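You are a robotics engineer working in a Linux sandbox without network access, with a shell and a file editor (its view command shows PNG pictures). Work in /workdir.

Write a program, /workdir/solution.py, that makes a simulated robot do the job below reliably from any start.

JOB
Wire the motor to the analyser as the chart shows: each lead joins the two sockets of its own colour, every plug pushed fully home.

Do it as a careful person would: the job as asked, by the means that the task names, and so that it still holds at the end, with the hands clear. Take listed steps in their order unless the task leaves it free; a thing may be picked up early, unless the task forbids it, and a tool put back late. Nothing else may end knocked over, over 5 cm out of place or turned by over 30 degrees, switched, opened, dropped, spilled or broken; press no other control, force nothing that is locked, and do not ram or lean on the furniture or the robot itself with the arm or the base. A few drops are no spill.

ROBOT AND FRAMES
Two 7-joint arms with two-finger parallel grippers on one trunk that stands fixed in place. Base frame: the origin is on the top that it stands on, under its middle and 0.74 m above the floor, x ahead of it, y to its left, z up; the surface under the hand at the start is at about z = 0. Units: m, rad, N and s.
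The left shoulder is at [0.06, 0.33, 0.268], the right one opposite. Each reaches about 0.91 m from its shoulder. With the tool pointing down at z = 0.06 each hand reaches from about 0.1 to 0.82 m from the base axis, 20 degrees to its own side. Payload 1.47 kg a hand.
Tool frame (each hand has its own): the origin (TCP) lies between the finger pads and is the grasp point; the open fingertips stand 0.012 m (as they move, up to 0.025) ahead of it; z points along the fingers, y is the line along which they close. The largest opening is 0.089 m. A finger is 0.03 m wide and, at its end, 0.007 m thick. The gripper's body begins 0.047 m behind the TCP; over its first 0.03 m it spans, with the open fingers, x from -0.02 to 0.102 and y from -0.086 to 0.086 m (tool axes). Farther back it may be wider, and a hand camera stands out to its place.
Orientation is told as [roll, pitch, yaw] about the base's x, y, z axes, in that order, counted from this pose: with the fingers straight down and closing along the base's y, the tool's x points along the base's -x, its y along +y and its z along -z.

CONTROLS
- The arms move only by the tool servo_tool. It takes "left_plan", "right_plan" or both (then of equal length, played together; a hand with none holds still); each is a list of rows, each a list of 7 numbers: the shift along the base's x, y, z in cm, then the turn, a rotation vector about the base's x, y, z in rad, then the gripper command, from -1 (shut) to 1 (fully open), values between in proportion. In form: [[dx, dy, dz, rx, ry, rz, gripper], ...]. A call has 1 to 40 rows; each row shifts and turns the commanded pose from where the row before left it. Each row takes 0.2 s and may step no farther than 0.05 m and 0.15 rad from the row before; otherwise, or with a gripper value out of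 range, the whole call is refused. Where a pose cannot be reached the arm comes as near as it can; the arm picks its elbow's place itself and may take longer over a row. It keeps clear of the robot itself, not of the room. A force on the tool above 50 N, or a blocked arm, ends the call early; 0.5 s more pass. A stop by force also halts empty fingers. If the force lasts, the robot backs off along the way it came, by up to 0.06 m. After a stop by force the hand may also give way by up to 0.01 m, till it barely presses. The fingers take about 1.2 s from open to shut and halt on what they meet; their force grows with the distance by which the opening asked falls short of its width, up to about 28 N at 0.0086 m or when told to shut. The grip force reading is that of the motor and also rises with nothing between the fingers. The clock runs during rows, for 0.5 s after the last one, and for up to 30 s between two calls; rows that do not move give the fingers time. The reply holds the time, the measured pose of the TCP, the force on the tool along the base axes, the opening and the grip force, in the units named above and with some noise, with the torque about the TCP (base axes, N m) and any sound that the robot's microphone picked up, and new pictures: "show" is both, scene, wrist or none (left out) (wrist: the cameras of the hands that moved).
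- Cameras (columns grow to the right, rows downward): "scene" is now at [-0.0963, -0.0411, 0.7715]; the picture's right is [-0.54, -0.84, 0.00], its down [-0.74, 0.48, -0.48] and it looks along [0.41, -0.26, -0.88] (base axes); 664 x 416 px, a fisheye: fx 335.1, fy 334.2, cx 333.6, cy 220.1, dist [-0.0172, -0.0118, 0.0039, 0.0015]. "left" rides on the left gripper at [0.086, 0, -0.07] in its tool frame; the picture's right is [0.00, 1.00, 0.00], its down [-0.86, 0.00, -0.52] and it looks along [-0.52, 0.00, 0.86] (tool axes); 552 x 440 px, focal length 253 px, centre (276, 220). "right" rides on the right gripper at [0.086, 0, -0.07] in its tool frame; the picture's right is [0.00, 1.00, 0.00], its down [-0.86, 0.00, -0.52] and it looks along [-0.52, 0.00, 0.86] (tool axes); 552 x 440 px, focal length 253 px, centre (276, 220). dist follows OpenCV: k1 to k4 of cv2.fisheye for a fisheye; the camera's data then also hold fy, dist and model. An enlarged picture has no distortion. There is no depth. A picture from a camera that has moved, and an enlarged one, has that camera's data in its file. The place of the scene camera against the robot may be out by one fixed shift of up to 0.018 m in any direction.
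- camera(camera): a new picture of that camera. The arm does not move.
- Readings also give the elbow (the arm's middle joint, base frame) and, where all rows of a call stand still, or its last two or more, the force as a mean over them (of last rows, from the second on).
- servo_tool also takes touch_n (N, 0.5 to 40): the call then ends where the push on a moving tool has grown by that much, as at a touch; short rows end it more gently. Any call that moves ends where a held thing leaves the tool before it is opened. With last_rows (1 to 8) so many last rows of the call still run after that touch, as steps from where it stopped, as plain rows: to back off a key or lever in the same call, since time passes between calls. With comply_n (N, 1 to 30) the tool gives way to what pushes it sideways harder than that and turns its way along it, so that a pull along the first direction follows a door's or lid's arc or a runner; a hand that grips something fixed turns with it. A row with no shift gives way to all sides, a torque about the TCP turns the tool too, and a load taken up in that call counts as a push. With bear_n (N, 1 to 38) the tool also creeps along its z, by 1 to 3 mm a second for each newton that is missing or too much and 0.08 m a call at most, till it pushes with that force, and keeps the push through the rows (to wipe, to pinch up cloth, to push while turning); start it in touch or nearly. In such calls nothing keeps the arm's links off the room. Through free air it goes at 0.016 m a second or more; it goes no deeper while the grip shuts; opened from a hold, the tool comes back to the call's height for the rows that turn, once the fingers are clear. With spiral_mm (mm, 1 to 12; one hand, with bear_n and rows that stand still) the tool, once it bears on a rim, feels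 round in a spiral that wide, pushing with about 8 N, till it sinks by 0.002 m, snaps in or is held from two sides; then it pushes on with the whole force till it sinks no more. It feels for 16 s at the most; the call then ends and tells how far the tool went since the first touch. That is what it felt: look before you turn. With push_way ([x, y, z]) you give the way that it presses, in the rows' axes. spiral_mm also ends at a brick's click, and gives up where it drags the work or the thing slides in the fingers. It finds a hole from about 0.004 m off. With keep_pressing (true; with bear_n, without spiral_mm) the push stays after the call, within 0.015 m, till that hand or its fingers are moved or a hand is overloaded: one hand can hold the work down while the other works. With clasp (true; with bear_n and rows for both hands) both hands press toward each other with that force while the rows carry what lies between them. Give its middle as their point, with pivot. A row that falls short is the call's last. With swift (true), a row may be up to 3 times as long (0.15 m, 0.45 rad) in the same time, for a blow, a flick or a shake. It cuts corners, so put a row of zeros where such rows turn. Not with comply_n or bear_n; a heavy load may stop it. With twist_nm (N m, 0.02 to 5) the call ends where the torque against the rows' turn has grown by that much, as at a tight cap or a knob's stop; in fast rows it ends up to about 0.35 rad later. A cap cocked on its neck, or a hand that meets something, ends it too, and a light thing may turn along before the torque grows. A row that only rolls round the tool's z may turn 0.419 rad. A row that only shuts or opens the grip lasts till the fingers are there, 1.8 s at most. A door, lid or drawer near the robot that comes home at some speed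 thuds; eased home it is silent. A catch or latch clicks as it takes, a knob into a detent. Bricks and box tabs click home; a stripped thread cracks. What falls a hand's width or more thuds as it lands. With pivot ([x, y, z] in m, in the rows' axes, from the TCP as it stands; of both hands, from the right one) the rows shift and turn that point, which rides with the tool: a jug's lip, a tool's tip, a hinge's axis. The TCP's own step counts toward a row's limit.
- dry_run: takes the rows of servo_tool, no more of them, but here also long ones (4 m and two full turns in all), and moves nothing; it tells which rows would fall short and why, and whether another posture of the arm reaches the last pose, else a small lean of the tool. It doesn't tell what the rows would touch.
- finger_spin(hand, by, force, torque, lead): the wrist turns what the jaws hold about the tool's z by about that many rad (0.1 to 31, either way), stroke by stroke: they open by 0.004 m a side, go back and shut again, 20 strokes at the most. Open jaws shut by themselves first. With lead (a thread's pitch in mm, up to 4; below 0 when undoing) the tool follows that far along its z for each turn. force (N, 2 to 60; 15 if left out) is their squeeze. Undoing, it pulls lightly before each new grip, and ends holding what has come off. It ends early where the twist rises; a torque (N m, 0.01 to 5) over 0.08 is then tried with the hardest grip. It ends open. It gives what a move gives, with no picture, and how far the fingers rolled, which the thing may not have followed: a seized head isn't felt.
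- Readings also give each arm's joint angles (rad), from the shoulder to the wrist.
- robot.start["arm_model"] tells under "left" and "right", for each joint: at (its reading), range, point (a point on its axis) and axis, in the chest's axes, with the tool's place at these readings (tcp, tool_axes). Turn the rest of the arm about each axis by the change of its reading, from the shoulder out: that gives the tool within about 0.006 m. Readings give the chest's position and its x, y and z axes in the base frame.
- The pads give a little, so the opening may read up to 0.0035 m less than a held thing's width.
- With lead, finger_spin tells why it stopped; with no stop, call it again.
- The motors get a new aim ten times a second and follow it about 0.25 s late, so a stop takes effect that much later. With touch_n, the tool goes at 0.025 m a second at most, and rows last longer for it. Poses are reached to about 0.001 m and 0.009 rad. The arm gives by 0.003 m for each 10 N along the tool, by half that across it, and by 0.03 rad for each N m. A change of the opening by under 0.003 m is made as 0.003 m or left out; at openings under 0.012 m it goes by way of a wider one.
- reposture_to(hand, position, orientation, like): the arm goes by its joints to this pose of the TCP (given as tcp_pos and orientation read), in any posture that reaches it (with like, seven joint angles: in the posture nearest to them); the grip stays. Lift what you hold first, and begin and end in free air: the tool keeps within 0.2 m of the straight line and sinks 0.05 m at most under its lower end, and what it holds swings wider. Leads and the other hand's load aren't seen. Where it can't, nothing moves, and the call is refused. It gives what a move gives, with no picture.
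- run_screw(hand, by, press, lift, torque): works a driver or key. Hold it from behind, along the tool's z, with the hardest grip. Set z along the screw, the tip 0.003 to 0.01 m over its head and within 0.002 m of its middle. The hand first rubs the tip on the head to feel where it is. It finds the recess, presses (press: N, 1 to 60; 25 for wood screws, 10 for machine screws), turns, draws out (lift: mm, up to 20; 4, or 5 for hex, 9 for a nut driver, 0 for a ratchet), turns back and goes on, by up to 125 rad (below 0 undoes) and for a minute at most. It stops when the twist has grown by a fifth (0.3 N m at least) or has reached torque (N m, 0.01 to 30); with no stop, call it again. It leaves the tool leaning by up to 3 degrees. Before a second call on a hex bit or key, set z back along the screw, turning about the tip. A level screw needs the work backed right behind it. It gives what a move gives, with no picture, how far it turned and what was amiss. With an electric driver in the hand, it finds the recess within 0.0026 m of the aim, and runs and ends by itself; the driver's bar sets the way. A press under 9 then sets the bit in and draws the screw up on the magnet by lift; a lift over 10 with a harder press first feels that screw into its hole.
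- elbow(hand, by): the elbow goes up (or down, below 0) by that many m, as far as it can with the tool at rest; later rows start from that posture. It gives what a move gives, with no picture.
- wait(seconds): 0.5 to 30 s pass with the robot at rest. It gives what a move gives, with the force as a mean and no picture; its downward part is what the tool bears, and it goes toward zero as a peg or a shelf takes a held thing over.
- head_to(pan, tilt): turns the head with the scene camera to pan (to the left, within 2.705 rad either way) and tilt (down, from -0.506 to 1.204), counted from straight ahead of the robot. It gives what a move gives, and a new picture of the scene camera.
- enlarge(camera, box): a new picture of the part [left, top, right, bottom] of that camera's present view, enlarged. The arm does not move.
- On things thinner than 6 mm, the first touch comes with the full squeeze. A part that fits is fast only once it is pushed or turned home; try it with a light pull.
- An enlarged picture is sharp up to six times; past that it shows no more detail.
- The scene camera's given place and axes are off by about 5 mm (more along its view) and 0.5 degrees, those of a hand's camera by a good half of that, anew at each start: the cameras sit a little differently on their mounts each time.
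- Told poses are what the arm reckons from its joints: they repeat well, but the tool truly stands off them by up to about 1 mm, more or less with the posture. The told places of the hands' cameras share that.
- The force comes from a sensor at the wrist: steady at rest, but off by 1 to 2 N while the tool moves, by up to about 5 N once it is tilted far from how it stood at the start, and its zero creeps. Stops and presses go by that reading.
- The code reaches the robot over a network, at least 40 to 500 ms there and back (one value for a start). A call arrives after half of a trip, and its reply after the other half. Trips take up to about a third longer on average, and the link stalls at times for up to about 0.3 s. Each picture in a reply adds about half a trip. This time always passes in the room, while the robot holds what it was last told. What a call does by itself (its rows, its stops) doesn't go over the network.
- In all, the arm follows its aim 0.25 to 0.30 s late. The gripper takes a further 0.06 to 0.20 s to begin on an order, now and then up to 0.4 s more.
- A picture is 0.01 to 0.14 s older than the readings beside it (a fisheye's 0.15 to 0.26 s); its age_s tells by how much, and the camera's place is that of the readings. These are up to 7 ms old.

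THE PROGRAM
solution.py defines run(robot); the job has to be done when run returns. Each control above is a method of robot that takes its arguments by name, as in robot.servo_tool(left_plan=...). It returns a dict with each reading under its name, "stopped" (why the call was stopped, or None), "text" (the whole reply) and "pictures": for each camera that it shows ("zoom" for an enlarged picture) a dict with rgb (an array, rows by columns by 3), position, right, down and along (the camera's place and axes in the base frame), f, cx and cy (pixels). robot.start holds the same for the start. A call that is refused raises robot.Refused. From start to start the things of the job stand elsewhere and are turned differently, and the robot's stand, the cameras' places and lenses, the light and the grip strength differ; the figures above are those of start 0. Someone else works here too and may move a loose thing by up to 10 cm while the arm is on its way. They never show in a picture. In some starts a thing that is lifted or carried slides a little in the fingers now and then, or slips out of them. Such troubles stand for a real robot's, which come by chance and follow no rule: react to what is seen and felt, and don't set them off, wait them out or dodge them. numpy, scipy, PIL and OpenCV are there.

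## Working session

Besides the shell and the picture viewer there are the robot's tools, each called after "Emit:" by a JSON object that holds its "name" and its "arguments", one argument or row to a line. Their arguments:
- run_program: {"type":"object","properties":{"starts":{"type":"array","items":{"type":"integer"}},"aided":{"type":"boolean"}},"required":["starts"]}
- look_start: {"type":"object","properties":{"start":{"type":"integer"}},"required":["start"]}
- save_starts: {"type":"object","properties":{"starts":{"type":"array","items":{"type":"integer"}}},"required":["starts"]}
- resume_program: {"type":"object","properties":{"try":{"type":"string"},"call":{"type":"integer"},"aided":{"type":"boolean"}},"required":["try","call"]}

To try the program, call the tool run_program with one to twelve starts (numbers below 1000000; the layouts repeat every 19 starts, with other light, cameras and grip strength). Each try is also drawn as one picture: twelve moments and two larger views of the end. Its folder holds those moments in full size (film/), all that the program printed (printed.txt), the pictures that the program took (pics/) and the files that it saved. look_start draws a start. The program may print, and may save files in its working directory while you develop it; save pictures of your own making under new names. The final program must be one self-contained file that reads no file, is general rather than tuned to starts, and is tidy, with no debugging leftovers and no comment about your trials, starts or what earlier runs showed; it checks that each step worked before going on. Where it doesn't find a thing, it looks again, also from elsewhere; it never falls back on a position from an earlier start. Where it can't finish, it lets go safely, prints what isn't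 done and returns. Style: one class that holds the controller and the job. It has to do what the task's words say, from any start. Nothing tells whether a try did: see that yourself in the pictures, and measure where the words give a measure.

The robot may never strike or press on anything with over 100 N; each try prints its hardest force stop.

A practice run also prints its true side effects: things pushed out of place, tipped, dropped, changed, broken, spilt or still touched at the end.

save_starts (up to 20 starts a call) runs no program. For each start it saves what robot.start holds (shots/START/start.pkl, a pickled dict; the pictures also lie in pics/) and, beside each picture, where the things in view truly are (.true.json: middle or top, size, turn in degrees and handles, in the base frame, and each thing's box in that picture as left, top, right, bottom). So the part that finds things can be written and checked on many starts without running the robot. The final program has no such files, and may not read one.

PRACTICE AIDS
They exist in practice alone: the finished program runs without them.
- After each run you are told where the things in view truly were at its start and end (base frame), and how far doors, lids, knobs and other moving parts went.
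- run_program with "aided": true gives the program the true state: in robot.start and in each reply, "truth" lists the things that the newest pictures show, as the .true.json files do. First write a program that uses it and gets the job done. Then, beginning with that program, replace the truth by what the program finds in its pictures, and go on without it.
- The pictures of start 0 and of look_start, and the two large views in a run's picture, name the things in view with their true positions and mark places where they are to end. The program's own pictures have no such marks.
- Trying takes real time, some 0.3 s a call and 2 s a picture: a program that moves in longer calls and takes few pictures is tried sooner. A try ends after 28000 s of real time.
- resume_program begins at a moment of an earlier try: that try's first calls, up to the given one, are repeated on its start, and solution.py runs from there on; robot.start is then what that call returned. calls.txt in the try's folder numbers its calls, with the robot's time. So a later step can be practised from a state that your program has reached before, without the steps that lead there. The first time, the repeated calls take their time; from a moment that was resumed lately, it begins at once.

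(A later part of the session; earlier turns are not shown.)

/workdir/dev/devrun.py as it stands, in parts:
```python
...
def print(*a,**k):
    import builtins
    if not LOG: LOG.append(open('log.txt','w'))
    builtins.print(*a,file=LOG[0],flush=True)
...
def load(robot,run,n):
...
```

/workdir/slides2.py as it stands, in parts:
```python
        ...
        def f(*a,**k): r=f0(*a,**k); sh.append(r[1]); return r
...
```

Emit:
{"name": "run_program", "arguments": {
  "starts": [1076,1083,1086,1087,1088,1089,1090,1091,1092,1093,1094,1095]
}}

```text
start 1076: the program ran to its end; ended at 1804 s after 881 calls; force stops 0; side effects: none; picture: runs/078_start1076/film.png
truly, at the start (base frame, m): blue phase lead middle [0.32, -0.234, 0.003]; blue phase plug middle [0.232, -0.171, 0.006], turned 82.0 degrees; blue phase plug middle [0.226, -0.213, 0.006], turned 82.0 degrees; yellow phase lead middle [0.267, 0.295, 0.003]; yellow phase plug middle [0.159, 0.298, 0.006], turned 100.0 degrees; yellow phase plug middle [0.166, 0.256, 0.006], turned 100.0 degrees; orange phase lead middle [0.324, 0.234, 0.003]; orange phase plug middle [0.22, 0.204, 0.006], turned 117.0 degrees; orange phase plug middle [0.239, 0.166, 0.006], turned 117.0 degrees; sensor lead middle [0.406, -0.324, 0.003]; sensor plug middle [0.303, -0.347, 0.006], turned 114.0 degrees; sensor plug middle [0.32, -0.386, 0.006], turned 114.0 degrees; motor test rig middle [0.363, -0.051, 0.027], turned -95.0 degrees; wiring chart middle [0.644, -0.029, 0.133], turned -91.0 degrees
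truly, at the end (base frame, m): blue phase lead middle [0.372, 0.004, 0.116]; blue phase plug middle [0.322, -0.111, 0.055], turned -107.0 degrees; blue phase plug middle [0.339, 0.076, 0.054], turned -137.0 degrees; yellow phase lead middle [0.286, -0.048, 0.075]; yellow phase plug middle [0.336, 0.046, 0.054], turned -52.0 degrees; yellow phase plug middle [0.319, -0.141, 0.054], turned -61.0 degrees; orange phase lead middle [0.276, -0.07, 0.08]; orange phase plug middle [0.316, -0.171, 0.054], turned -141.0 degrees; orange phase plug middle [0.333, 0.016, 0.054], turned -93.0 degrees; sensor lead middle [0.277, -0.052, 0.058]; sensor plug middle [0.324, -0.08, 0.057], turned -95.0 degrees; sensor plug middle [0.33, -0.016, 0.057], turned -96.0 degrees

start 1083: the program ran to its end; ended at 1804 s after 991 calls; force stops 0; side effects: none; picture: runs/078_start1083/film.png
truly, at the start (base frame, m): blue phase lead middle [0.315, -0.232, 0.004]; blue phase plug middle [0.255, -0.146, 0.006], turned 81.0 degrees; blue phase plug middle [0.248, -0.187, 0.006], turned 81.0 degrees; yellow phase lead middle [0.308, 0.246, 0.003]; yellow phase plug middle [0.211, 0.294, 0.006], turned 75.0 degrees; yellow phase plug middle [0.2, 0.253, 0.006], turned 75.0 degrees; orange phase lead middle [0.301, 0.138, 0.003]; orange phase plug middle [0.194, 0.155, 0.006], turned 92.0 degrees; orange phase plug middle [0.196, 0.113, 0.006], turned 92.0 degrees; sensor lead middle [0.254, -0.234, 0.003]; sensor plug middle [0.153, -0.196, 0.006], turned 102.0 degrees; sensor plug middle [0.161, -0.237, 0.006], turned 102.0 degrees; motor test rig middle [0.375, -0.053, 0.027], turned -91.0 degrees; wiring chart middle [0.613, -0.073, 0.133], turned -101.0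 degrees
truly, at the end (base frame, m): blue phase lead middle [0.306, -0.004, 0.071]; blue phase plug middle [0.338, -0.116, 0.054], turned -160.0 degrees; blue phase plug middle [0.342, 0.072, 0.054], turned -133.0 degrees; yellow phase lead middle [0.286, -0.048, 0.092]; yellow phase plug middle [0.337, -0.146, 0.054], turned -138.0 degrees; yellow phase plug middle [0.341, 0.042, 0.054], turned -88.0 degrees; orange phase lead middle [0.286, -0.083, 0.093]; orange phase plug middle [0.337, -0.176, 0.054], turned -93.0 degrees; orange phase plug middle [0.34, 0.012, 0.054], turned -48.0 degrees; sensor lead middle [0.28, -0.035, 0.078]; sensor plug middle [0.339, -0.084, 0.057], turned -91.0 degrees; sensor plug middle [0.34, -0.02, 0.057], turned -89.0 degrees; wiring chart middle [0.613, -0.073, 0.133], turned -101.0 degrees
setback: stopped in row 3 (left hand): the held thing left the tool; the commanded pose is now the measured one

start 1086: the program ran to its end; ended at 2203 s after 1098 calls; force stops 0; side effects: none; picture: runs/078_start1086/film.png
truly, at the start (base frame, m): blue phase lead middle [0.409, -0.269, 0.003]; blue phase plug middle [0.317, -0.213, 0.006], turned 69.0 degrees; blue phase plug middle [0.302, -0.252, 0.006], turned 69.0 degrees; yellow phase lead middle [0.446, 0.405, 0.003]; yellow phase plug middle [0.338, 0.412, 0.006], turned 98.0 degrees; yellow phase plug middle [0.343, 0.37, 0.006], turned 98.0 degrees; orange phase lead middle [0.383, 0.21, 0.02]; orange phase plug middle [0.346, 0.253, 0.006], turned 56.0 degrees; orange phase plug middle [0.323, 0.218, 0.006], turned 56.0 degrees; sensor lead middle [0.36, -0.365, 0.003]; sensor plug middle [0.275, -0.301, 0.006], turned 64.0 degrees; sensor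 plug middle [0.257, -0.339, 0.006], turned 64.0 degrees; wiring chart middle [0.531, 0.077, 0.133], turned -88.0 degrees; motor test rig middle [0.25, 0.013, 0.027], turned -91.0 degrees
truly, at the end (base frame, m): blue phase lead middle [0.161, 0.044, 0.092]; blue phase plug middle [0.214, -0.05, 0.054], turned -92.0 degrees; blue phase plug middle [0.216, 0.138, 0.054], turned -59.0 degrees; yellow phase lead middle [0.169, 0.018, 0.074]; yellow phase plug middle [0.213, -0.08, 0.054], turned -178.0 degrees; yellow phase plug middle [0.216, 0.108, 0.054], turned 2.0 degrees; orange phase lead middle [0.203, 0.003, 0.114]; orange phase plug middle [0.213, -0.11, 0.054], turned 179.0 degrees; orange phase plug middle [0.215, 0.078, 0.054], turned -130.0 degrees; sensor lead middle [0.159, 0.009, 0.063]; sensor plug middle [0.214, -0.018, 0.057], turned -91.0 degrees; sensor plug middle [0.215, 0.046, 0.057], turned -91.0 degrees; wiring chart middle [0.531, 0.077, 0.133], turned -88.0 degrees
setback: the yellow plug is caught askew
setback: the orange plug is not seen hanging at the catching place
setback: the left hand or its lead is caught
setback: the orange plug is caught askew
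setback: stopped in row 5 (left hand): the held thing left the tool; the commanded pose is now the measured one

start 1087: the program ran to its end; ended at 4214 s after 1735 calls; force stops 1, the hardest at 50 N; side effects: none; picture: runs/078_start1087/film.png
truly, at the start (base frame, m): blue phase lead middle [0.281, -0.201, 0.003]; blue phase plug middle [0.182, -0.167, 0.006], turned 118.0 degrees; blue phase plug middle [0.202, -0.204, 0.006], turned 118.0 degrees; yellow phase lead middle [0.276, 0.276, 0.003]; yellow phase plug middle [0.169, 0.26, 0.006], turned 109.0 degrees; yellow phase plug middle [0.183, 0.221, 0.006], turned 109.0 degrees; orange phase lead middle [0.375, 0.183, 0.003]; orange phase plug middle [0.268, 0.198, 0.006], turned 93.0 degrees; orange phase plug middle [0.27, 0.156, 0.006], turned 93.0 degrees; sensor lead middle [0.367, -0.327, 0.003]; sensor plug middle [0.268, -0.288, 0.006], turned 80.0 degrees; sensor plug middle [0.261, -0.33, 0.006], turned 80.0 degrees; motor test rig middle [0.359, -0.044, 0.027], turned -73.0 degrees; wiring chart middle [0.63, -0.022, 0.133], turned -102.0 degrees
truly, at the end (base frame, m): blue phase lead middle [0.267, -0.031, 0.079]; blue phase plug middle [0.343, -0.116, 0.054], turned -78.0 degrees; blue phase plug middle [0.288, 0.064, 0.054], turned -109.0 degrees; yellow phase lead middle [0.275, -0.068, 0.074]; yellow phase plug middle [0.352, -0.144, 0.054], turned -117.0 degrees; yellow phase plug middle [0.297, 0.035, 0.054], turned -70.0 degrees; orange phase lead middle [0.299, -0.095, 0.08]; orange phase plug middle [0.305, 0.007, 0.054], turned -108.0 degrees; orange phase plug middle [0.361, -0.173, 0.054], turned 17.0 degrees; sensor lead middle [0.287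, 0.145, 0.026]; sensor plug middle [0.32, 0.118, 0.011], turned -146.0 degrees; sensor plug middle [0.222, 0.156, 0.01], turned -158.0 degrees
setback: stopped in row 2 (right hand): the held thing left the tool; the commanded pose is now the measured one
setback: the left hand or its lead is caught
setback: the left hand or its lead is caught
setback: the left hand or its lead is caught
setback: the left hand or its lead is caught
setback: the black plug is caught askew
setback: the black plug is caught askew
setback: the black plug is not seen hanging at the catching place
setback: the black plug is not seen hanging at the catching place
setback: the black plug is not seen hanging at the catching place
setback: the orange plug is not seen hanging at the catching place
setback: the orange plug is not seen hanging at the catching place
setback: the orange plug is not seen hanging at the catching place
setback: the left hand has shut on nothing
setback: the orange plug is caught askew
setback: the arm's way is not free
setback: the black plug is not seen hanging at the catching place
setback: the black plug is not seen hanging at the catching place
setback: the black plug is not seen hanging at the catching place
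setback: the black plug is not seen hanging at the catching place
setback: the black plug is not seen hanging at the catching place
setback: the black plug is not seen hanging at the catching place
not done: the black plug in the motor
not done: the black plug in the analyser

start 1088: the program ran to its end; ended at 2012 s after 1002 calls; force stops 0; side effects: none; picture: runs/078_start1088/film.png
truly, at the start (base frame, m): blue phase lead middle [0.269, -0.145, 0.003]; blue phase plug middle [0.179, -0.082, 0.006], turned 79.0 degrees; blue phase plug middle [0.171, -0.123, 0.006], turned 79.0 degrees; yellow phase lead middle [0.246, 0.243, 0.003]; yellow phase plug middle [0.159, 0.242, 0.006], turned 71.0 degrees; yellow phase plug middle [0.145, 0.203, 0.006], turned 71.0 degrees; orange phase lead middle [0.404, 0.248, 0.003]; orange phase plug middle [0.321, 0.277, 0.006], turned 78.0 degrees; orange phase plug middle [0.312, 0.236, 0.006], turned 78.0 degrees; sensor lead middle [0.347, -0.315, 0.003]; sensor plug middle [0.249, -0.275, 0.006], turned 79.0 degrees; sensor plug middle [0.241, -0.316, 0.006], turned 79.0 degrees; wiring chart middle [0.575, 0.079, 0.133], turned -81.0 degrees; motor test rig middle [0.323, 0.036, 0.027], turned -94.0 degrees
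truly, at the end (base frame, m): blue phase lead middle [0.249, 0.08, 0.073]; blue phase plug middle [0.283, -0.025, 0.054], turned -140.0 degrees; blue phase plug middle [0.296, 0.162, 0.054], turned -115.0 degrees; yellow phase lead middle [0.249, 0.045, 0.077]; yellow phase plug middle [0.28, -0.055, 0.054], turned 135.0 degrees; yellow phase plug middle [0.294, 0.132, 0.054], turned 90.0 degrees; orange phase lead middle [0.251, 0.03, 0.074]; orange phase plug middle [0.278, -0.085, 0.054], turned 157.0 degrees; orange phase plug middle [0.292, 0.102, 0.054], turned -48.0 degrees; sensor lead middle [0.234, 0.037, 0.059]; sensor plug middle [0.285, 0.006, 0.057], turned -95.0 degrees; sensor plug middle [0.29, 0.07, 0.057], turned -95.0 degrees; wiring chart middle [0.575, 0.079, 0.133], turned -81.0 degrees

start 1089: the program ran to its end; ended at 1673 s after 853 calls; force stops 0; side effects: none; picture: runs/078_start1089/film.png
truly, at the start (base frame, m): blue phase lead middle [0.42, -0.341, 0.003]; blue phase plug middle [0.318, -0.306, 0.006], turned 82.0 degrees; blue phase plug middle [0.312, -0.347, 0.006], turned 82.0 degrees; yellow phase lead middle [0.223, 0.254, 0.003]; yellow phase plug middle [0.115, 0.243, 0.006], turned 107.0 degrees; yellow phase plug middle [0.127, 0.203, 0.006], turned 107.0 degrees; orange phase lead middle [0.306, 0.197, 0.003]; orange phase plug middle [0.205, 0.158, 0.006], turned 122.0 degrees; orange phase plug middle [0.228, 0.122, 0.006], turned 122.0 degrees; sensor lead middle [0.306, -0.408, 0.003]; sensor plug middle [0.203, -0.383, 0.006], turned 88.0 degrees; sensor plug middle [0.201, -0.425, 0.006], turned 87.0 degrees; wiring chart middle [0.552, -0.034, 0.133], turned -91.0 degrees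; motor test rig middle [0.254, -0.077, 0.027], turned -91.0 degrees
truly, at the end (base frame, m): blue phase lead middle [0.166, -0.046, 0.087]; blue phase plug middle [0.217, -0.141, 0.054], turned -127.0 degrees; blue phase plug middle [0.22, 0.047, 0.054], turned -72.0 degrees; yellow phase lead middle [0.181, -0.084, 0.075]; yellow phase plug middle [0.219, 0.017, 0.054], turned -15.0 degrees; yellow phase plug middle [0.217, -0.171, 0.054], turned -50.0 degrees; orange phase lead middle [0.165, -0.103, 0.095]; orange phase plug middle [0.217, -0.201, 0.054], turned -134.0 degrees; orange phase plug middle [0.219, -0.013, 0.054], turned -88.0 degrees; sensor lead middle [0.17, -0.086, 0.056]; sensor plug middle [0.218, -0.109, 0.057], turned -90.0 degrees; sensor plug middle [0.218, -0.045, 0.057], turned -90.0 degrees

start 1090: the program ran to its end; ended at 1595 s after 892 calls; force stops 0; side effects: none; picture: runs/078_start1090/film.png
truly, at the start (base frame, m): blue phase lead middle [0.141, -0.133, 0.025]; blue phase plug middle [0.041, -0.123, 0.006], turned 97.0 degrees; blue phase plug middle [0.045, -0.165, 0.006], turned 97.0 degrees; yellow phase lead middle [0.327, 0.391, 0.003]; yellow phase plug middle [0.22, 0.377, 0.006], turned 109.0 degrees; yellow phase plug middle [0.233, 0.337, 0.006], turned 109.0 degrees; orange phase lead middle [0.242, 0.222, 0.003]; orange phase plug middle [0.138, 0.253, 0.006], turned 84.0 degrees; orange phase plug middle [0.134, 0.211, 0.006], turned 84.0 degrees; sensor lead middle [0.317, -0.231, 0.003]; sensor plug middle [0.218, -0.268, 0.006], turned 122.0 degrees; sensor plug middle [0.24, -0.304, 0.006], turned 122.0 degrees; wiring chart middle [0.519, -0.085, 0.133], turned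 -79.0 degrees; motor test rig middle [0.214, 0.002, 0.027], turned -78.0 degrees
truly, at the end (base frame, m): blue phase lead middle [0.125, 0.023, 0.076]; blue phase plug middle [0.192, -0.068, 0.054], turned -166.0 degrees; yellow phase lead middle [0.131, -0.019, 0.079]; yellow phase plug middle [0.199, -0.098, 0.054], turned -83.0 degrees; yellow phase plug middle [0.159, 0.086, 0.054], turned -30.0 degrees; orange phase lead middle [0.132, -0.047, 0.095]; orange phase plug middle [0.205, -0.127, 0.054], turned -82.0 degrees; orange phase plug middle [0.165, 0.057, 0.054], turned -76.0 degrees; sensor lead middle [0.129, -0.013, 0.073]; sensor plug middle [0.186, -0.037, 0.057], turned -79.0 degrees; sensor plug middle [0.172, 0.025, 0.057], turned -76.0 degrees; wiring chart middle [0.519, -0.085, 0.133], turned -79.0 degrees

start 1091: the program ran to its end; ended at 1850 s after 950 calls; force stops 0; side effects: none; picture: runs/078_start1091/film.png
truly, at the start (base frame, m): blue phase lead middle [0.286, -0.238, 0.003]; blue phase plug middle [0.178, -0.24, 0.006], turned 102.0 degrees; blue phase plug middle [0.187, -0.281, 0.006], turned 102.0 degrees; yellow phase lead middle [0.405, 0.237, 0.003]; yellow phase plug middle [0.31, 0.288, 0.006], turned 72.0 degrees; yellow phase plug middle [0.297, 0.248, 0.006], turned 72.0 degrees; orange phase lead middle [0.273, 0.161, 0.003]; orange phase plug middle [0.171, 0.198, 0.006], turned 81.0 degrees; orange phase plug middle [0.165, 0.156, 0.006], turned 81.0 degrees; sensor lead middle [0.328, -0.337, 0.003]; sensor plug middle [0.219, -0.331, 0.006], turned 110.0 degrees; sensor plug middle [0.233, -0.37, 0.006], turned 110.0 degrees; wiring chart middle [0.479, -0.104, 0.133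], turned -89.0 degrees; motor test rig middle [0.201, -0.036, 0.027], turned -86.0 degrees
truly, at the end (base frame, m): blue phase lead middle [0.109, -0.015, 0.094]; blue phase plug middle [0.17, -0.103, 0.054], turned -88.0 degrees; blue phase plug middle [0.157, 0.085, 0.054], turned -53.0 degrees; yellow phase lead middle [0.118, -0.047, 0.079]; yellow phase plug middle [0.172, -0.133, 0.054], turned -90.0 degrees; yellow phase plug middle [0.159, 0.055, 0.054], turned 4.0 degrees; orange phase lead middle [0.113, -0.07, 0.098]; orange phase plug middle [0.174, -0.162, 0.054], turned -115.0 degrees; orange phase plug middle [0.161, 0.025, 0.054], turned -85.0 degrees; sensor lead middle [0.112, -0.038, 0.072]; sensor plug middle [0.168, -0.071, 0.057], turned -88.0 degrees; sensor plug middle [0.163, -0.007, 0.057], turned -84.0 degrees; wiring chart middle [0.479, -0.104, 0.133], turned -89.0 degrees
setback: stopped in row 4 (left hand): the held thing left the tool; the commanded pose is now the measured one

start 1092: the program ran to its end; ended at 2107 s after 974 calls; force stops 0; side effects: none; picture: runs/078_start1092/film.png
truly, at the start (base frame, m): blue phase lead middle [0.393, -0.293, 0.003]; blue phase plug middle [0.315, -0.218, 0.006], turned 57.0 degrees; blue phase plug middle [0.293, -0.254, 0.006], turned 57.0 degrees; yellow phase lead middle [0.438, 0.296, 0.003]; yellow phase plug middle [0.333, 0.322, 0.006], turned 88.0 degrees; yellow phase plug middle [0.331, 0.28, 0.006], turned 88.0 degrees; orange phase lead middle [0.366, 0.166, 0.003]; orange phase plug middle [0.281, 0.204, 0.006], turned 53.0 degrees; orange phase plug middle [0.255, 0.17, 0.006], turned 53.0 degrees; sensor lead middle [0.27, -0.328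, 0.003]; sensor plug middle [0.188, -0.262, 0.006], turned 62.0 degrees; sensor plug middle [0.168, -0.299, 0.006], turned 62.0 degrees; wiring chart middle [0.604, -0.08, 0.133], turned -99.0 degrees; motor test rig middle [0.372, -0.007, 0.027], turned -91.0 degrees
truly, at the end (base frame, m): blue phase lead middle [0.284, 0.018, 0.086]; blue phase plug middle [0.335, -0.071, 0.054], turned -94.0 degrees; blue phase plug middle [0.338, 0.117, 0.054], turned -43.0 degrees; yellow phase lead middle [0.286, -0.009, 0.083]; yellow phase plug middle [0.335, -0.101, 0.054], turned -95.0 degrees; yellow phase plug middle [0.337, 0.088, 0.054], turned -42.0 degrees; orange phase lead middle [0.304, -0.031, 0.088]; orange phase plug middle [0.337, 0.057, 0.054], turned 90.0 degrees; orange phase plug middle [0.335, -0.13, 0.054], turned -65.0 degrees; sensor lead middle [0.282, -0.016, 0.061]; sensor plug middle [0.336, -0.039, 0.057], turned -90.0 degrees; sensor plug middle [0.337, 0.025, 0.057], turned -92.0 degrees; wiring chart middle [0.604, -0.08, 0.133], turned -99.0 degrees
setback: stopped in row 3 (right hand): the held thing left the tool; the commanded pose is now the measured one

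start 1093: the program ran to its end; ended at 2080 s after 1087 calls; force stops 0; side effects: none; picture: runs/078_start1093/film.png
truly, at the start (base frame, m): blue phase lead middle [0.273, -0.223, 0.005]; blue phase plug middle [0.17, -0.184, 0.006], turned 87.0 degrees; blue phase plug middle [0.168, -0.226, 0.006], turned 87.0 degrees; yellow phase lead middle [0.364, 0.288, 0.003]; yellow phase plug middle [0.26, 0.317, 0.006], turned 85.0 degrees; yellow phase plug middle [0.256, 0.275, 0.006], turned 85.0 degrees; orange phase lead middle [0.291, 0.161, 0.003]; orange phase plug middle [0.184, 0.143, 0.006], turned 110.0 degrees; orange phase plug middle [0.199, 0.104, 0.006], turned 110.0 degrees; sensor lead middle [0.323, -0.251, 0.003]; sensor plug middle [0.218, -0.266, 0.006], turned 109.0 degrees; sensor plug middle [0.232, -0.305, 0.006], turned 109.0 degrees; motor test rig middle [0.335, -0.047, 0.027], turned -91.0 degrees; wiring chart middle [0.619, 0.051, 0.133], turned -93.0 degrees
truly, at the end (base frame, m): blue phase lead middle [0.247, -0.012, 0.085]; blue phase plug middle [0.298, -0.111, 0.054], turned -97.0 degrees; blue phase plug middle [0.301, 0.077, 0.054], turned -79.0 degrees; yellow phase lead middle [0.245, -0.049, 0.089]; yellow phase plug middle [0.298, -0.141, 0.054], turned -94.0 degrees; yellow phase plug middle [0.3, 0.047, 0.054], turned -45.0 degrees; orange phase lead middle [0.248, -0.069, 0.09]; orange phase plug middle [0.297, -0.171, 0.054], turned 179.0 degrees; orange phase plug middle [0.3, 0.017, 0.054], turned -89.0 degrees; sensor lead middle [0.236, -0.051, 0.079]; sensor plug middle [0.298, -0.079, 0.057], turned -92.0 degrees; sensor plug middle [0.299, -0.015, 0.057], turned -91.0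 degrees
setback: the fingers have not shut squarely on the hanging black plug
setback: the orange plug is caught askew

start 1094: the program ran to its end; ended at 1672 s after 875 calls; force stops 0; side effects: none; picture: runs/078_start1094/film.png
truly, at the start (base frame, m): blue phase lead middle [0.378, -0.234, 0.042]; blue phase plug middle [0.302, -0.218, 0.006], turned 86.0 degrees; blue phase plug middle [0.3, -0.26, 0.006], turned 86.0 degrees; yellow phase lead middle [0.331, 0.351, 0.003]; yellow phase plug middle [0.23, 0.311, 0.006], turned 122.0 degrees; yellow phase plug middle [0.252, 0.276, 0.006], turned 122.0 degrees; orange phase lead middle [0.237, 0.238, 0.003]; orange phase plug middle [0.129, 0.23, 0.006], turned 105.0 degrees; orange phase plug middle [0.14, 0.189, 0.006], turned 105.0 degrees; sensor lead middle [0.296, -0.317, 0.003]; sensor plug middle [0.2, -0.361, 0.006], turned 125.0 degrees; sensor plug middle [0.224, -0.395, 0.006], turned 125.0 degrees; wiring chart middle [0.497, -0.076, 0.133], turned -98.0 degrees; motor test rig middle [0.208, -0.027, 0.027], turned -102.0 degrees
truly, at the end (base frame, m): blue phase lead middle [0.135, 0.012, 0.08]; blue phase plug middle [0.16, -0.083, 0.054], turned -19.0 degrees; blue phase plug middle [0.198, 0.101, 0.054], turned 170.0 degrees; yellow phase lead middle [0.123, -0.014, 0.081]; yellow phase plug middle [0.154, -0.112, 0.054], turned -106.0 degrees; yellow phase plug middle [0.192, 0.072, 0.054], turned -54.0 degrees; orange phase lead middle [0.117, -0.034, 0.081]; orange phase plug middle [0.148, -0.142, 0.054], turned -149.0 degrees; orange phase plug middle [0.186, 0.043, 0.054], turned -101.0 degrees; sensor lead middle [0.121, -0.012, 0.077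]; sensor plug middle [0.166, -0.051, 0.057], turned -103.0 degrees; sensor plug middle [0.179, 0.011, 0.057], turned -100.0 degrees; wiring chart middle [0.497, -0.076, 0.133], turned -98.0 degrees

start 1095: the program ran to its end; ended at 1652 s after 890 calls; force stops 0; side effects: none; picture: runs/078_start1095/film.png
truly, at the start (base frame, m): blue phase lead middle [0.32, -0.234, 0.003]; blue phase plug middle [0.232, -0.171, 0.006], turned 82.0 degrees; blue phase plug middle [0.226, -0.213, 0.006], turned 82.0 degrees; yellow phase lead middle [0.267, 0.295, 0.003]; yellow phase plug middle [0.159, 0.298, 0.006], turned 100.0 degrees; yellow phase plug middle [0.166, 0.256, 0.006], turned 100.0 degrees; orange phase lead middle [0.324, 0.234, 0.003]; orange phase plug middle [0.22, 0.204, 0.006], turned 117.0 degrees; orange phase plug middle [0.239, 0.166, 0.006], turned 117.0 degrees; sensor lead middle [0.406, -0.324, 0.003]; sensor plug middle [0.303, -0.347, 0.006], turned 114.0 degrees; sensor plug middle [0.32, -0.386, 0.006], turned 114.0 degrees; motor test rig middle [0.363, -0.051, 0.027], turned -95.0 degrees; wiring chart middle [0.644, -0.029, 0.133], turned -91.0 degrees
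truly, at the end (base frame, m): blue phase lead middle [0.368, -0.004, 0.117]; blue phase plug middle [0.322, -0.111, 0.054], turned -105.0 degrees; blue phase plug middle [0.339, 0.076, 0.055], turned -138.0 degrees; yellow phase lead middle [0.291, -0.05, 0.073]; yellow phase plug middle [0.336, 0.046, 0.054], turned -51.0 degrees; yellow phase plug middle [0.319, -0.141, 0.054], turned -66.0 degrees; orange phase lead middle [0.272, -0.069, 0.09]; orange phase plug middle [0.316, -0.171, 0.054], turned -138.0 degrees; orange phase plug middle [0.333, 0.016, 0.054], turned -93.0 degrees; sensor lead middle [0.279, -0.048, 0.056]; sensor plug middle [0.324, -0.08, 0.057], turned -97.0 degrees; sensor plug middle [0.33, -0.016, 0.057], turned -95.0 degrees
```

```bash
cd /workdir; cmp solution.py dev/final_e.py && echo same; cat > endgrid.py <<'E'
import sys,glob,cv2,json,numpy as np
cells=[]
for r in sys.argv[1:]:
    for d in sorted(glob.glob('runs/%s*'%r)):
        P=sorted(glob.glob(d+'/pics/*.png'),key=lambda f:int(f.split('/')[-1].split('_')[0]))[-8:]
        H=[p for p in P if json.load(open(p[:-4]+'.json'))['position'][2]<0.5][-2:]
        ims=[cv2.imread(p)[70:330,40:510].copy() for p in H]
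        cv2.putText(ims[0],d[5:],(5,20),0,0.7,(0,0,255),2); cells.append(np.hstack(ims))
if len(cells)%2: cells.append(cells[0]*0)
cv2.imwrite('tmp/m.png',np.vstack([np.hstack(cells[k:k+2]) for k in range(0,len(cells),2)]))
E
python3 endgrid.py 078
```

```text
same
```

View /workdir/tmp/m.png

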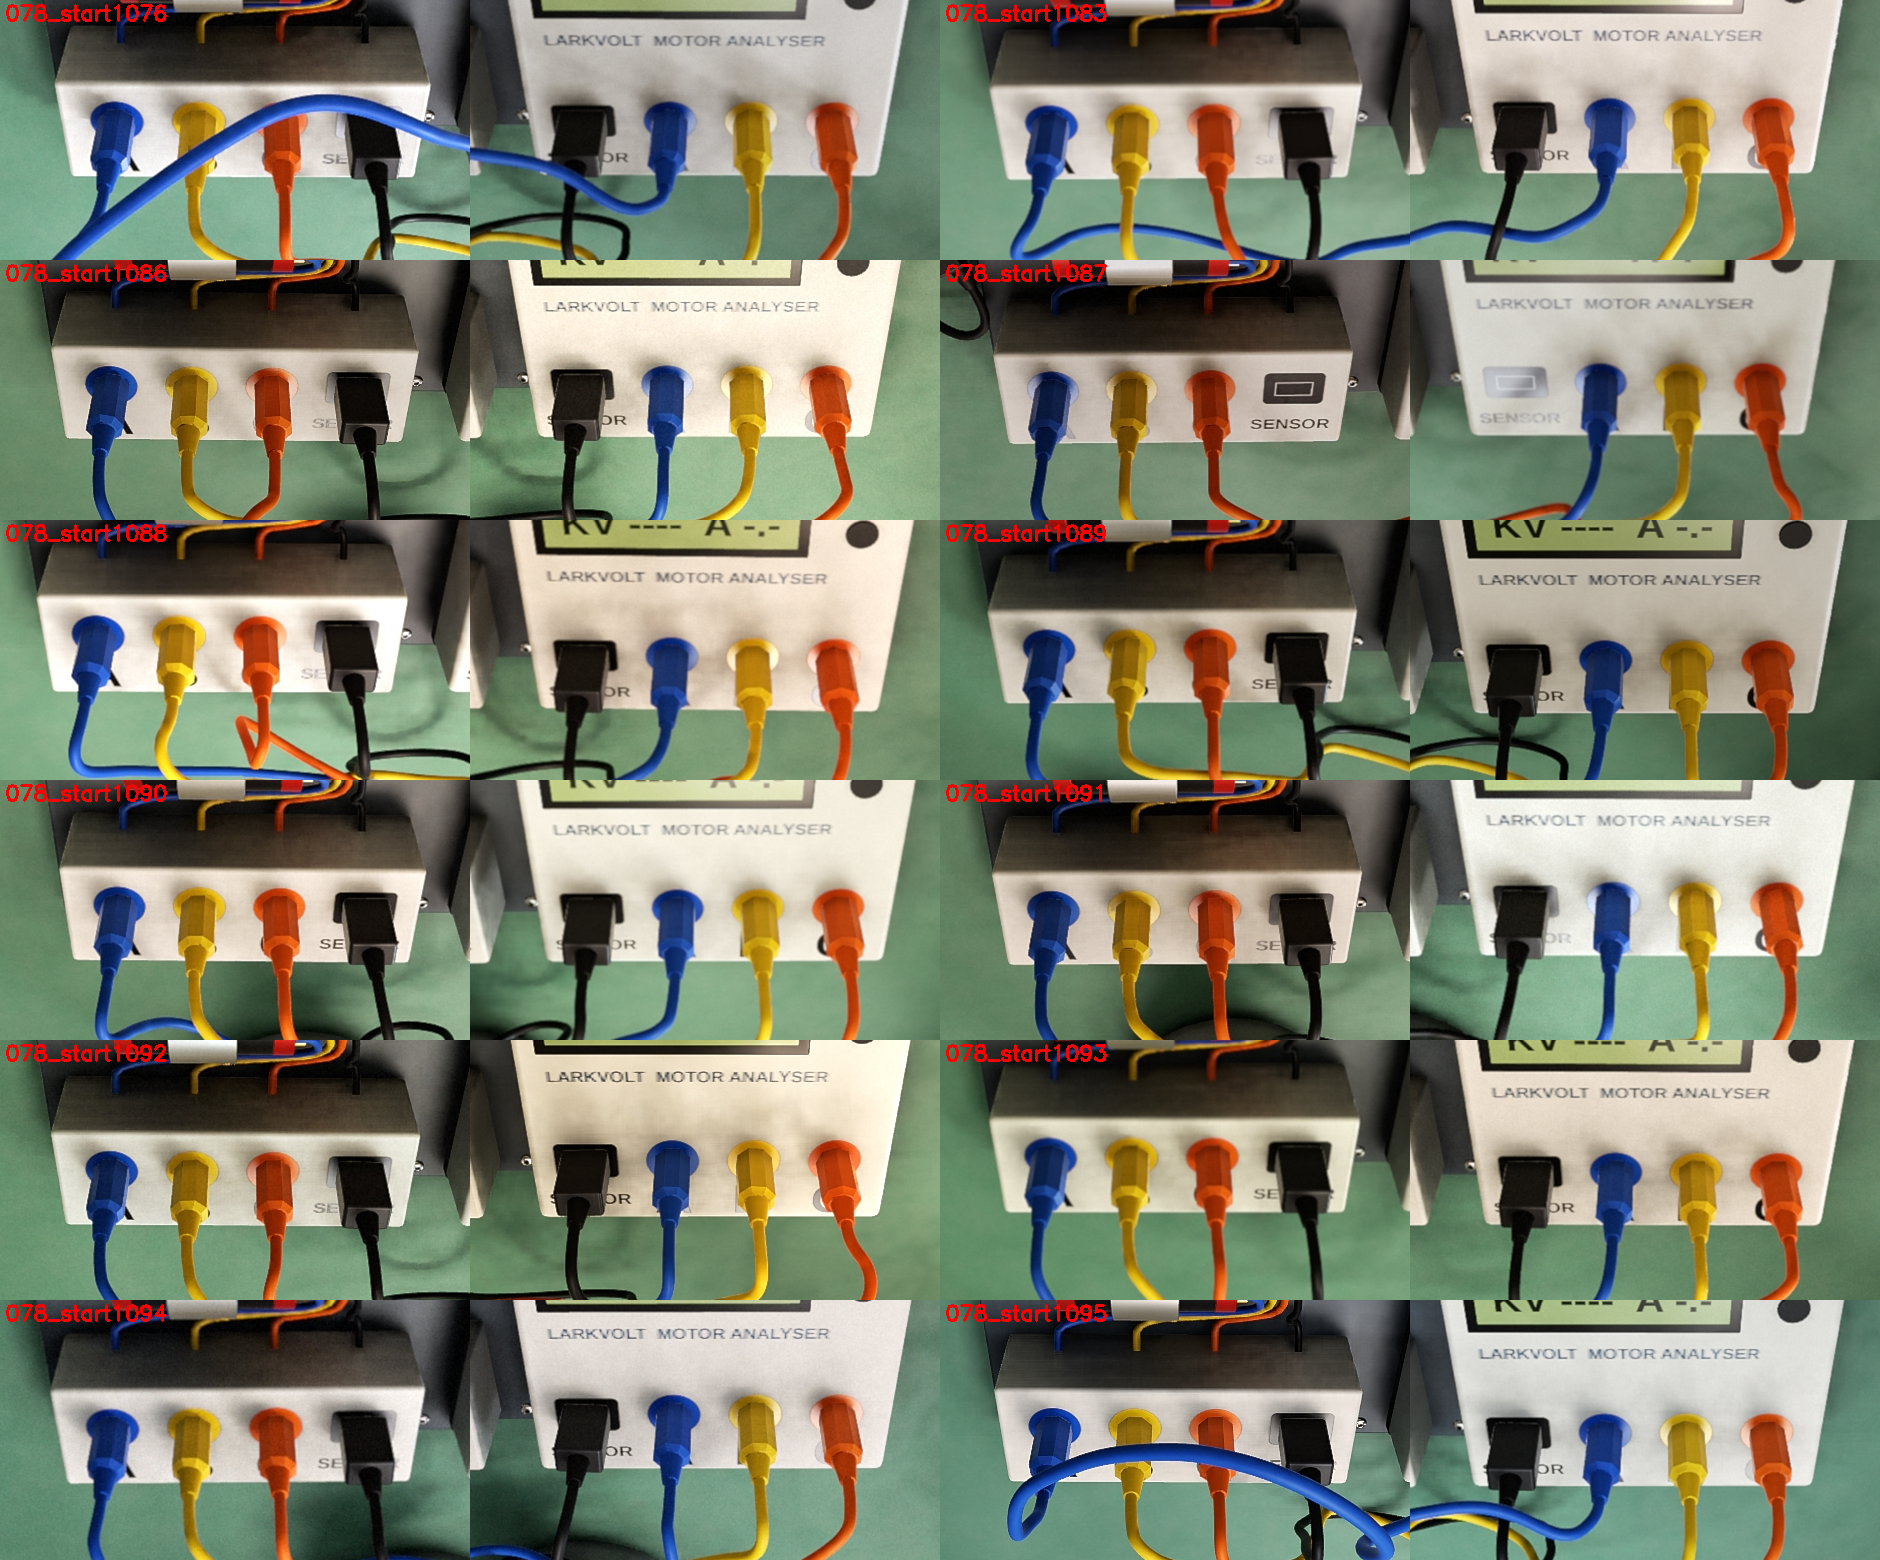

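View /workdir/runs/078_start1087/film.png

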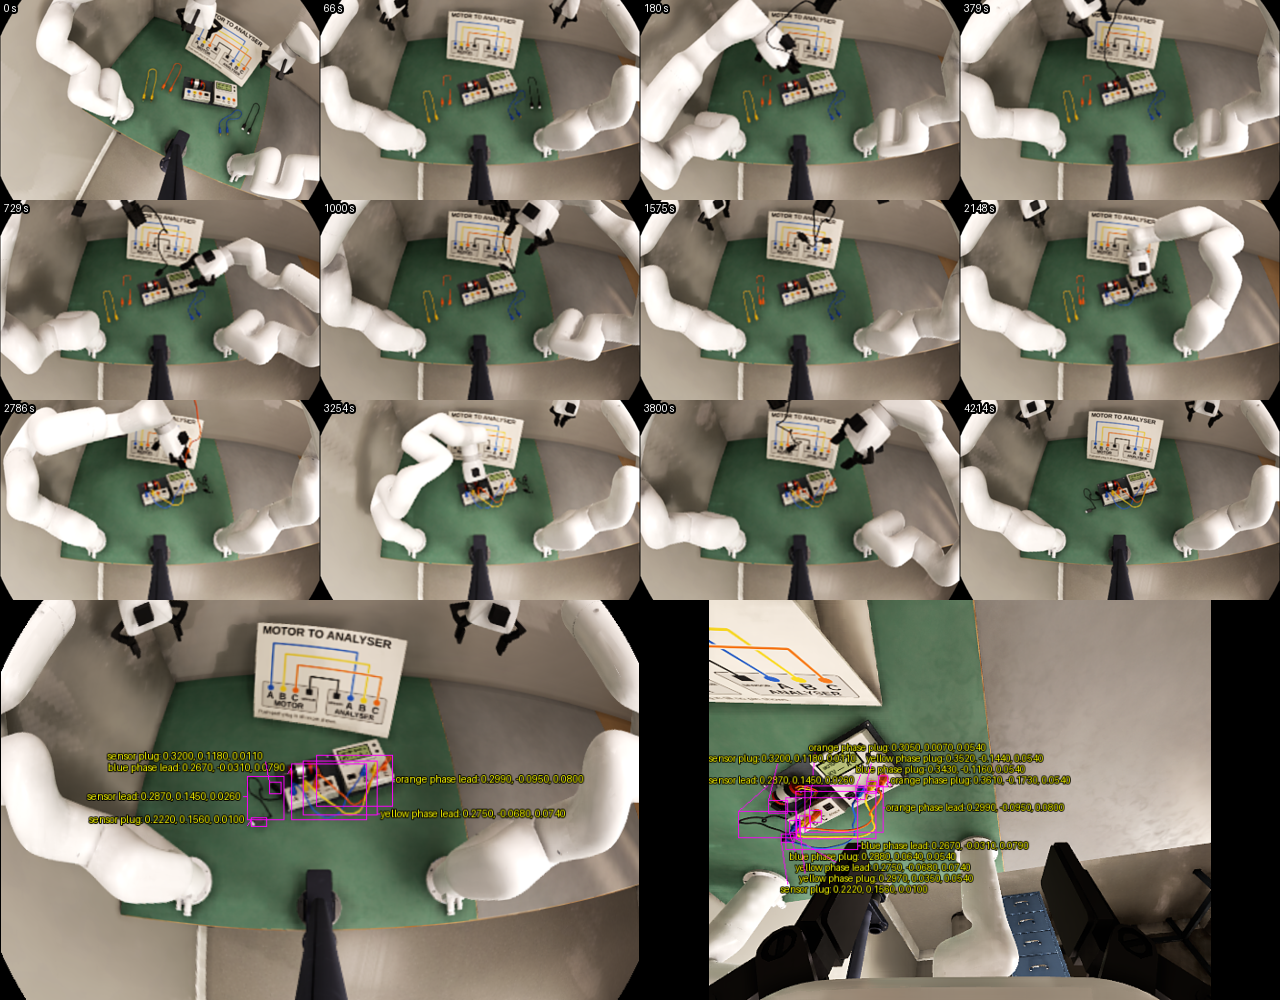

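```bash
cd /workdir; d=runs/078_start1087; ls $d/pics | grep png | sed 's/_.*//' | sort -n | awk '$1>20 && $1<760' | tr '\n' ' '; echo; python3 - <<'E'
import glob,cv2,numpy as np
F=sorted(glob.glob('runs/078_start1087/film/*.png'))
print(F, cv2.imread(F[0]).shape)
ims=[]
for k in (2,3,4,5,6,10):
    im=cv2.imread(F[k]); h,w=im.shape[:2]
    c=cv2.resize(im[:int(h*.62),int(w*.25):int(w*.75)],(620,480),interpolation=cv2.INTER_CUBIC)
    cv2.putText(c,F[k].split('/')[-1],(5,20),0,0.7,(0,0,255),2); ims.append(c)
cv2.imwrite('tmp/m.png',np.vstack([np.hstack(ims[:3]),np.hstack(ims[3:])]))
E
grep -v "servo_tool$\|reposture_to$\|enlarge$\|wait$" $d/calls.txt | head -20
```

```text
021 022 026 040 041 045 065 067 070 081 083 086 092 124 126 129 134 136 139 149 151 154 160 187 189 192 197 199 202 207 238 239 242 258 260 263 269 294 296 300 308 311 314 319 344 347 350 358 360 363 369 394 396 399 405 429 431 434 438 441 444 448 450 453 473 475 478 482 484 487 492 494 497 516 518 521 525 527 530 535 537 540 564 565 568 584 586 589 593 595 598 603 605 608 624 626 629 634 636 639 643 645 648 665 667 670 674 676 679 683 685 689 710 711 714 730 732 735 743 745 748 753 
['runs/078_start1087/film/00_0s.png', 'runs/078_start1087/film/01_66s.png', 'runs/078_start1087/film/02_180s.png', 'runs/078_start1087/film/03_379s.png', 'runs/078_start1087/film/04_729s.png', 'runs/078_start1087/film/05_1000s.png', 'runs/078_start1087/film/06_1575s.png', 'runs/078_start1087/film/07_2148s.png', 'runs/078_start1087/film/08_2786s.png', 'runs/078_start1087/film/09_3254s.png', 'runs/078_start1087/film/10_3800s.png', 'runs/078_start1087/film/11_4214s.png'] (400, 640, 3)
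3 6.1 s head_to
4 6.3 s camera
15 29.3 s camera
```

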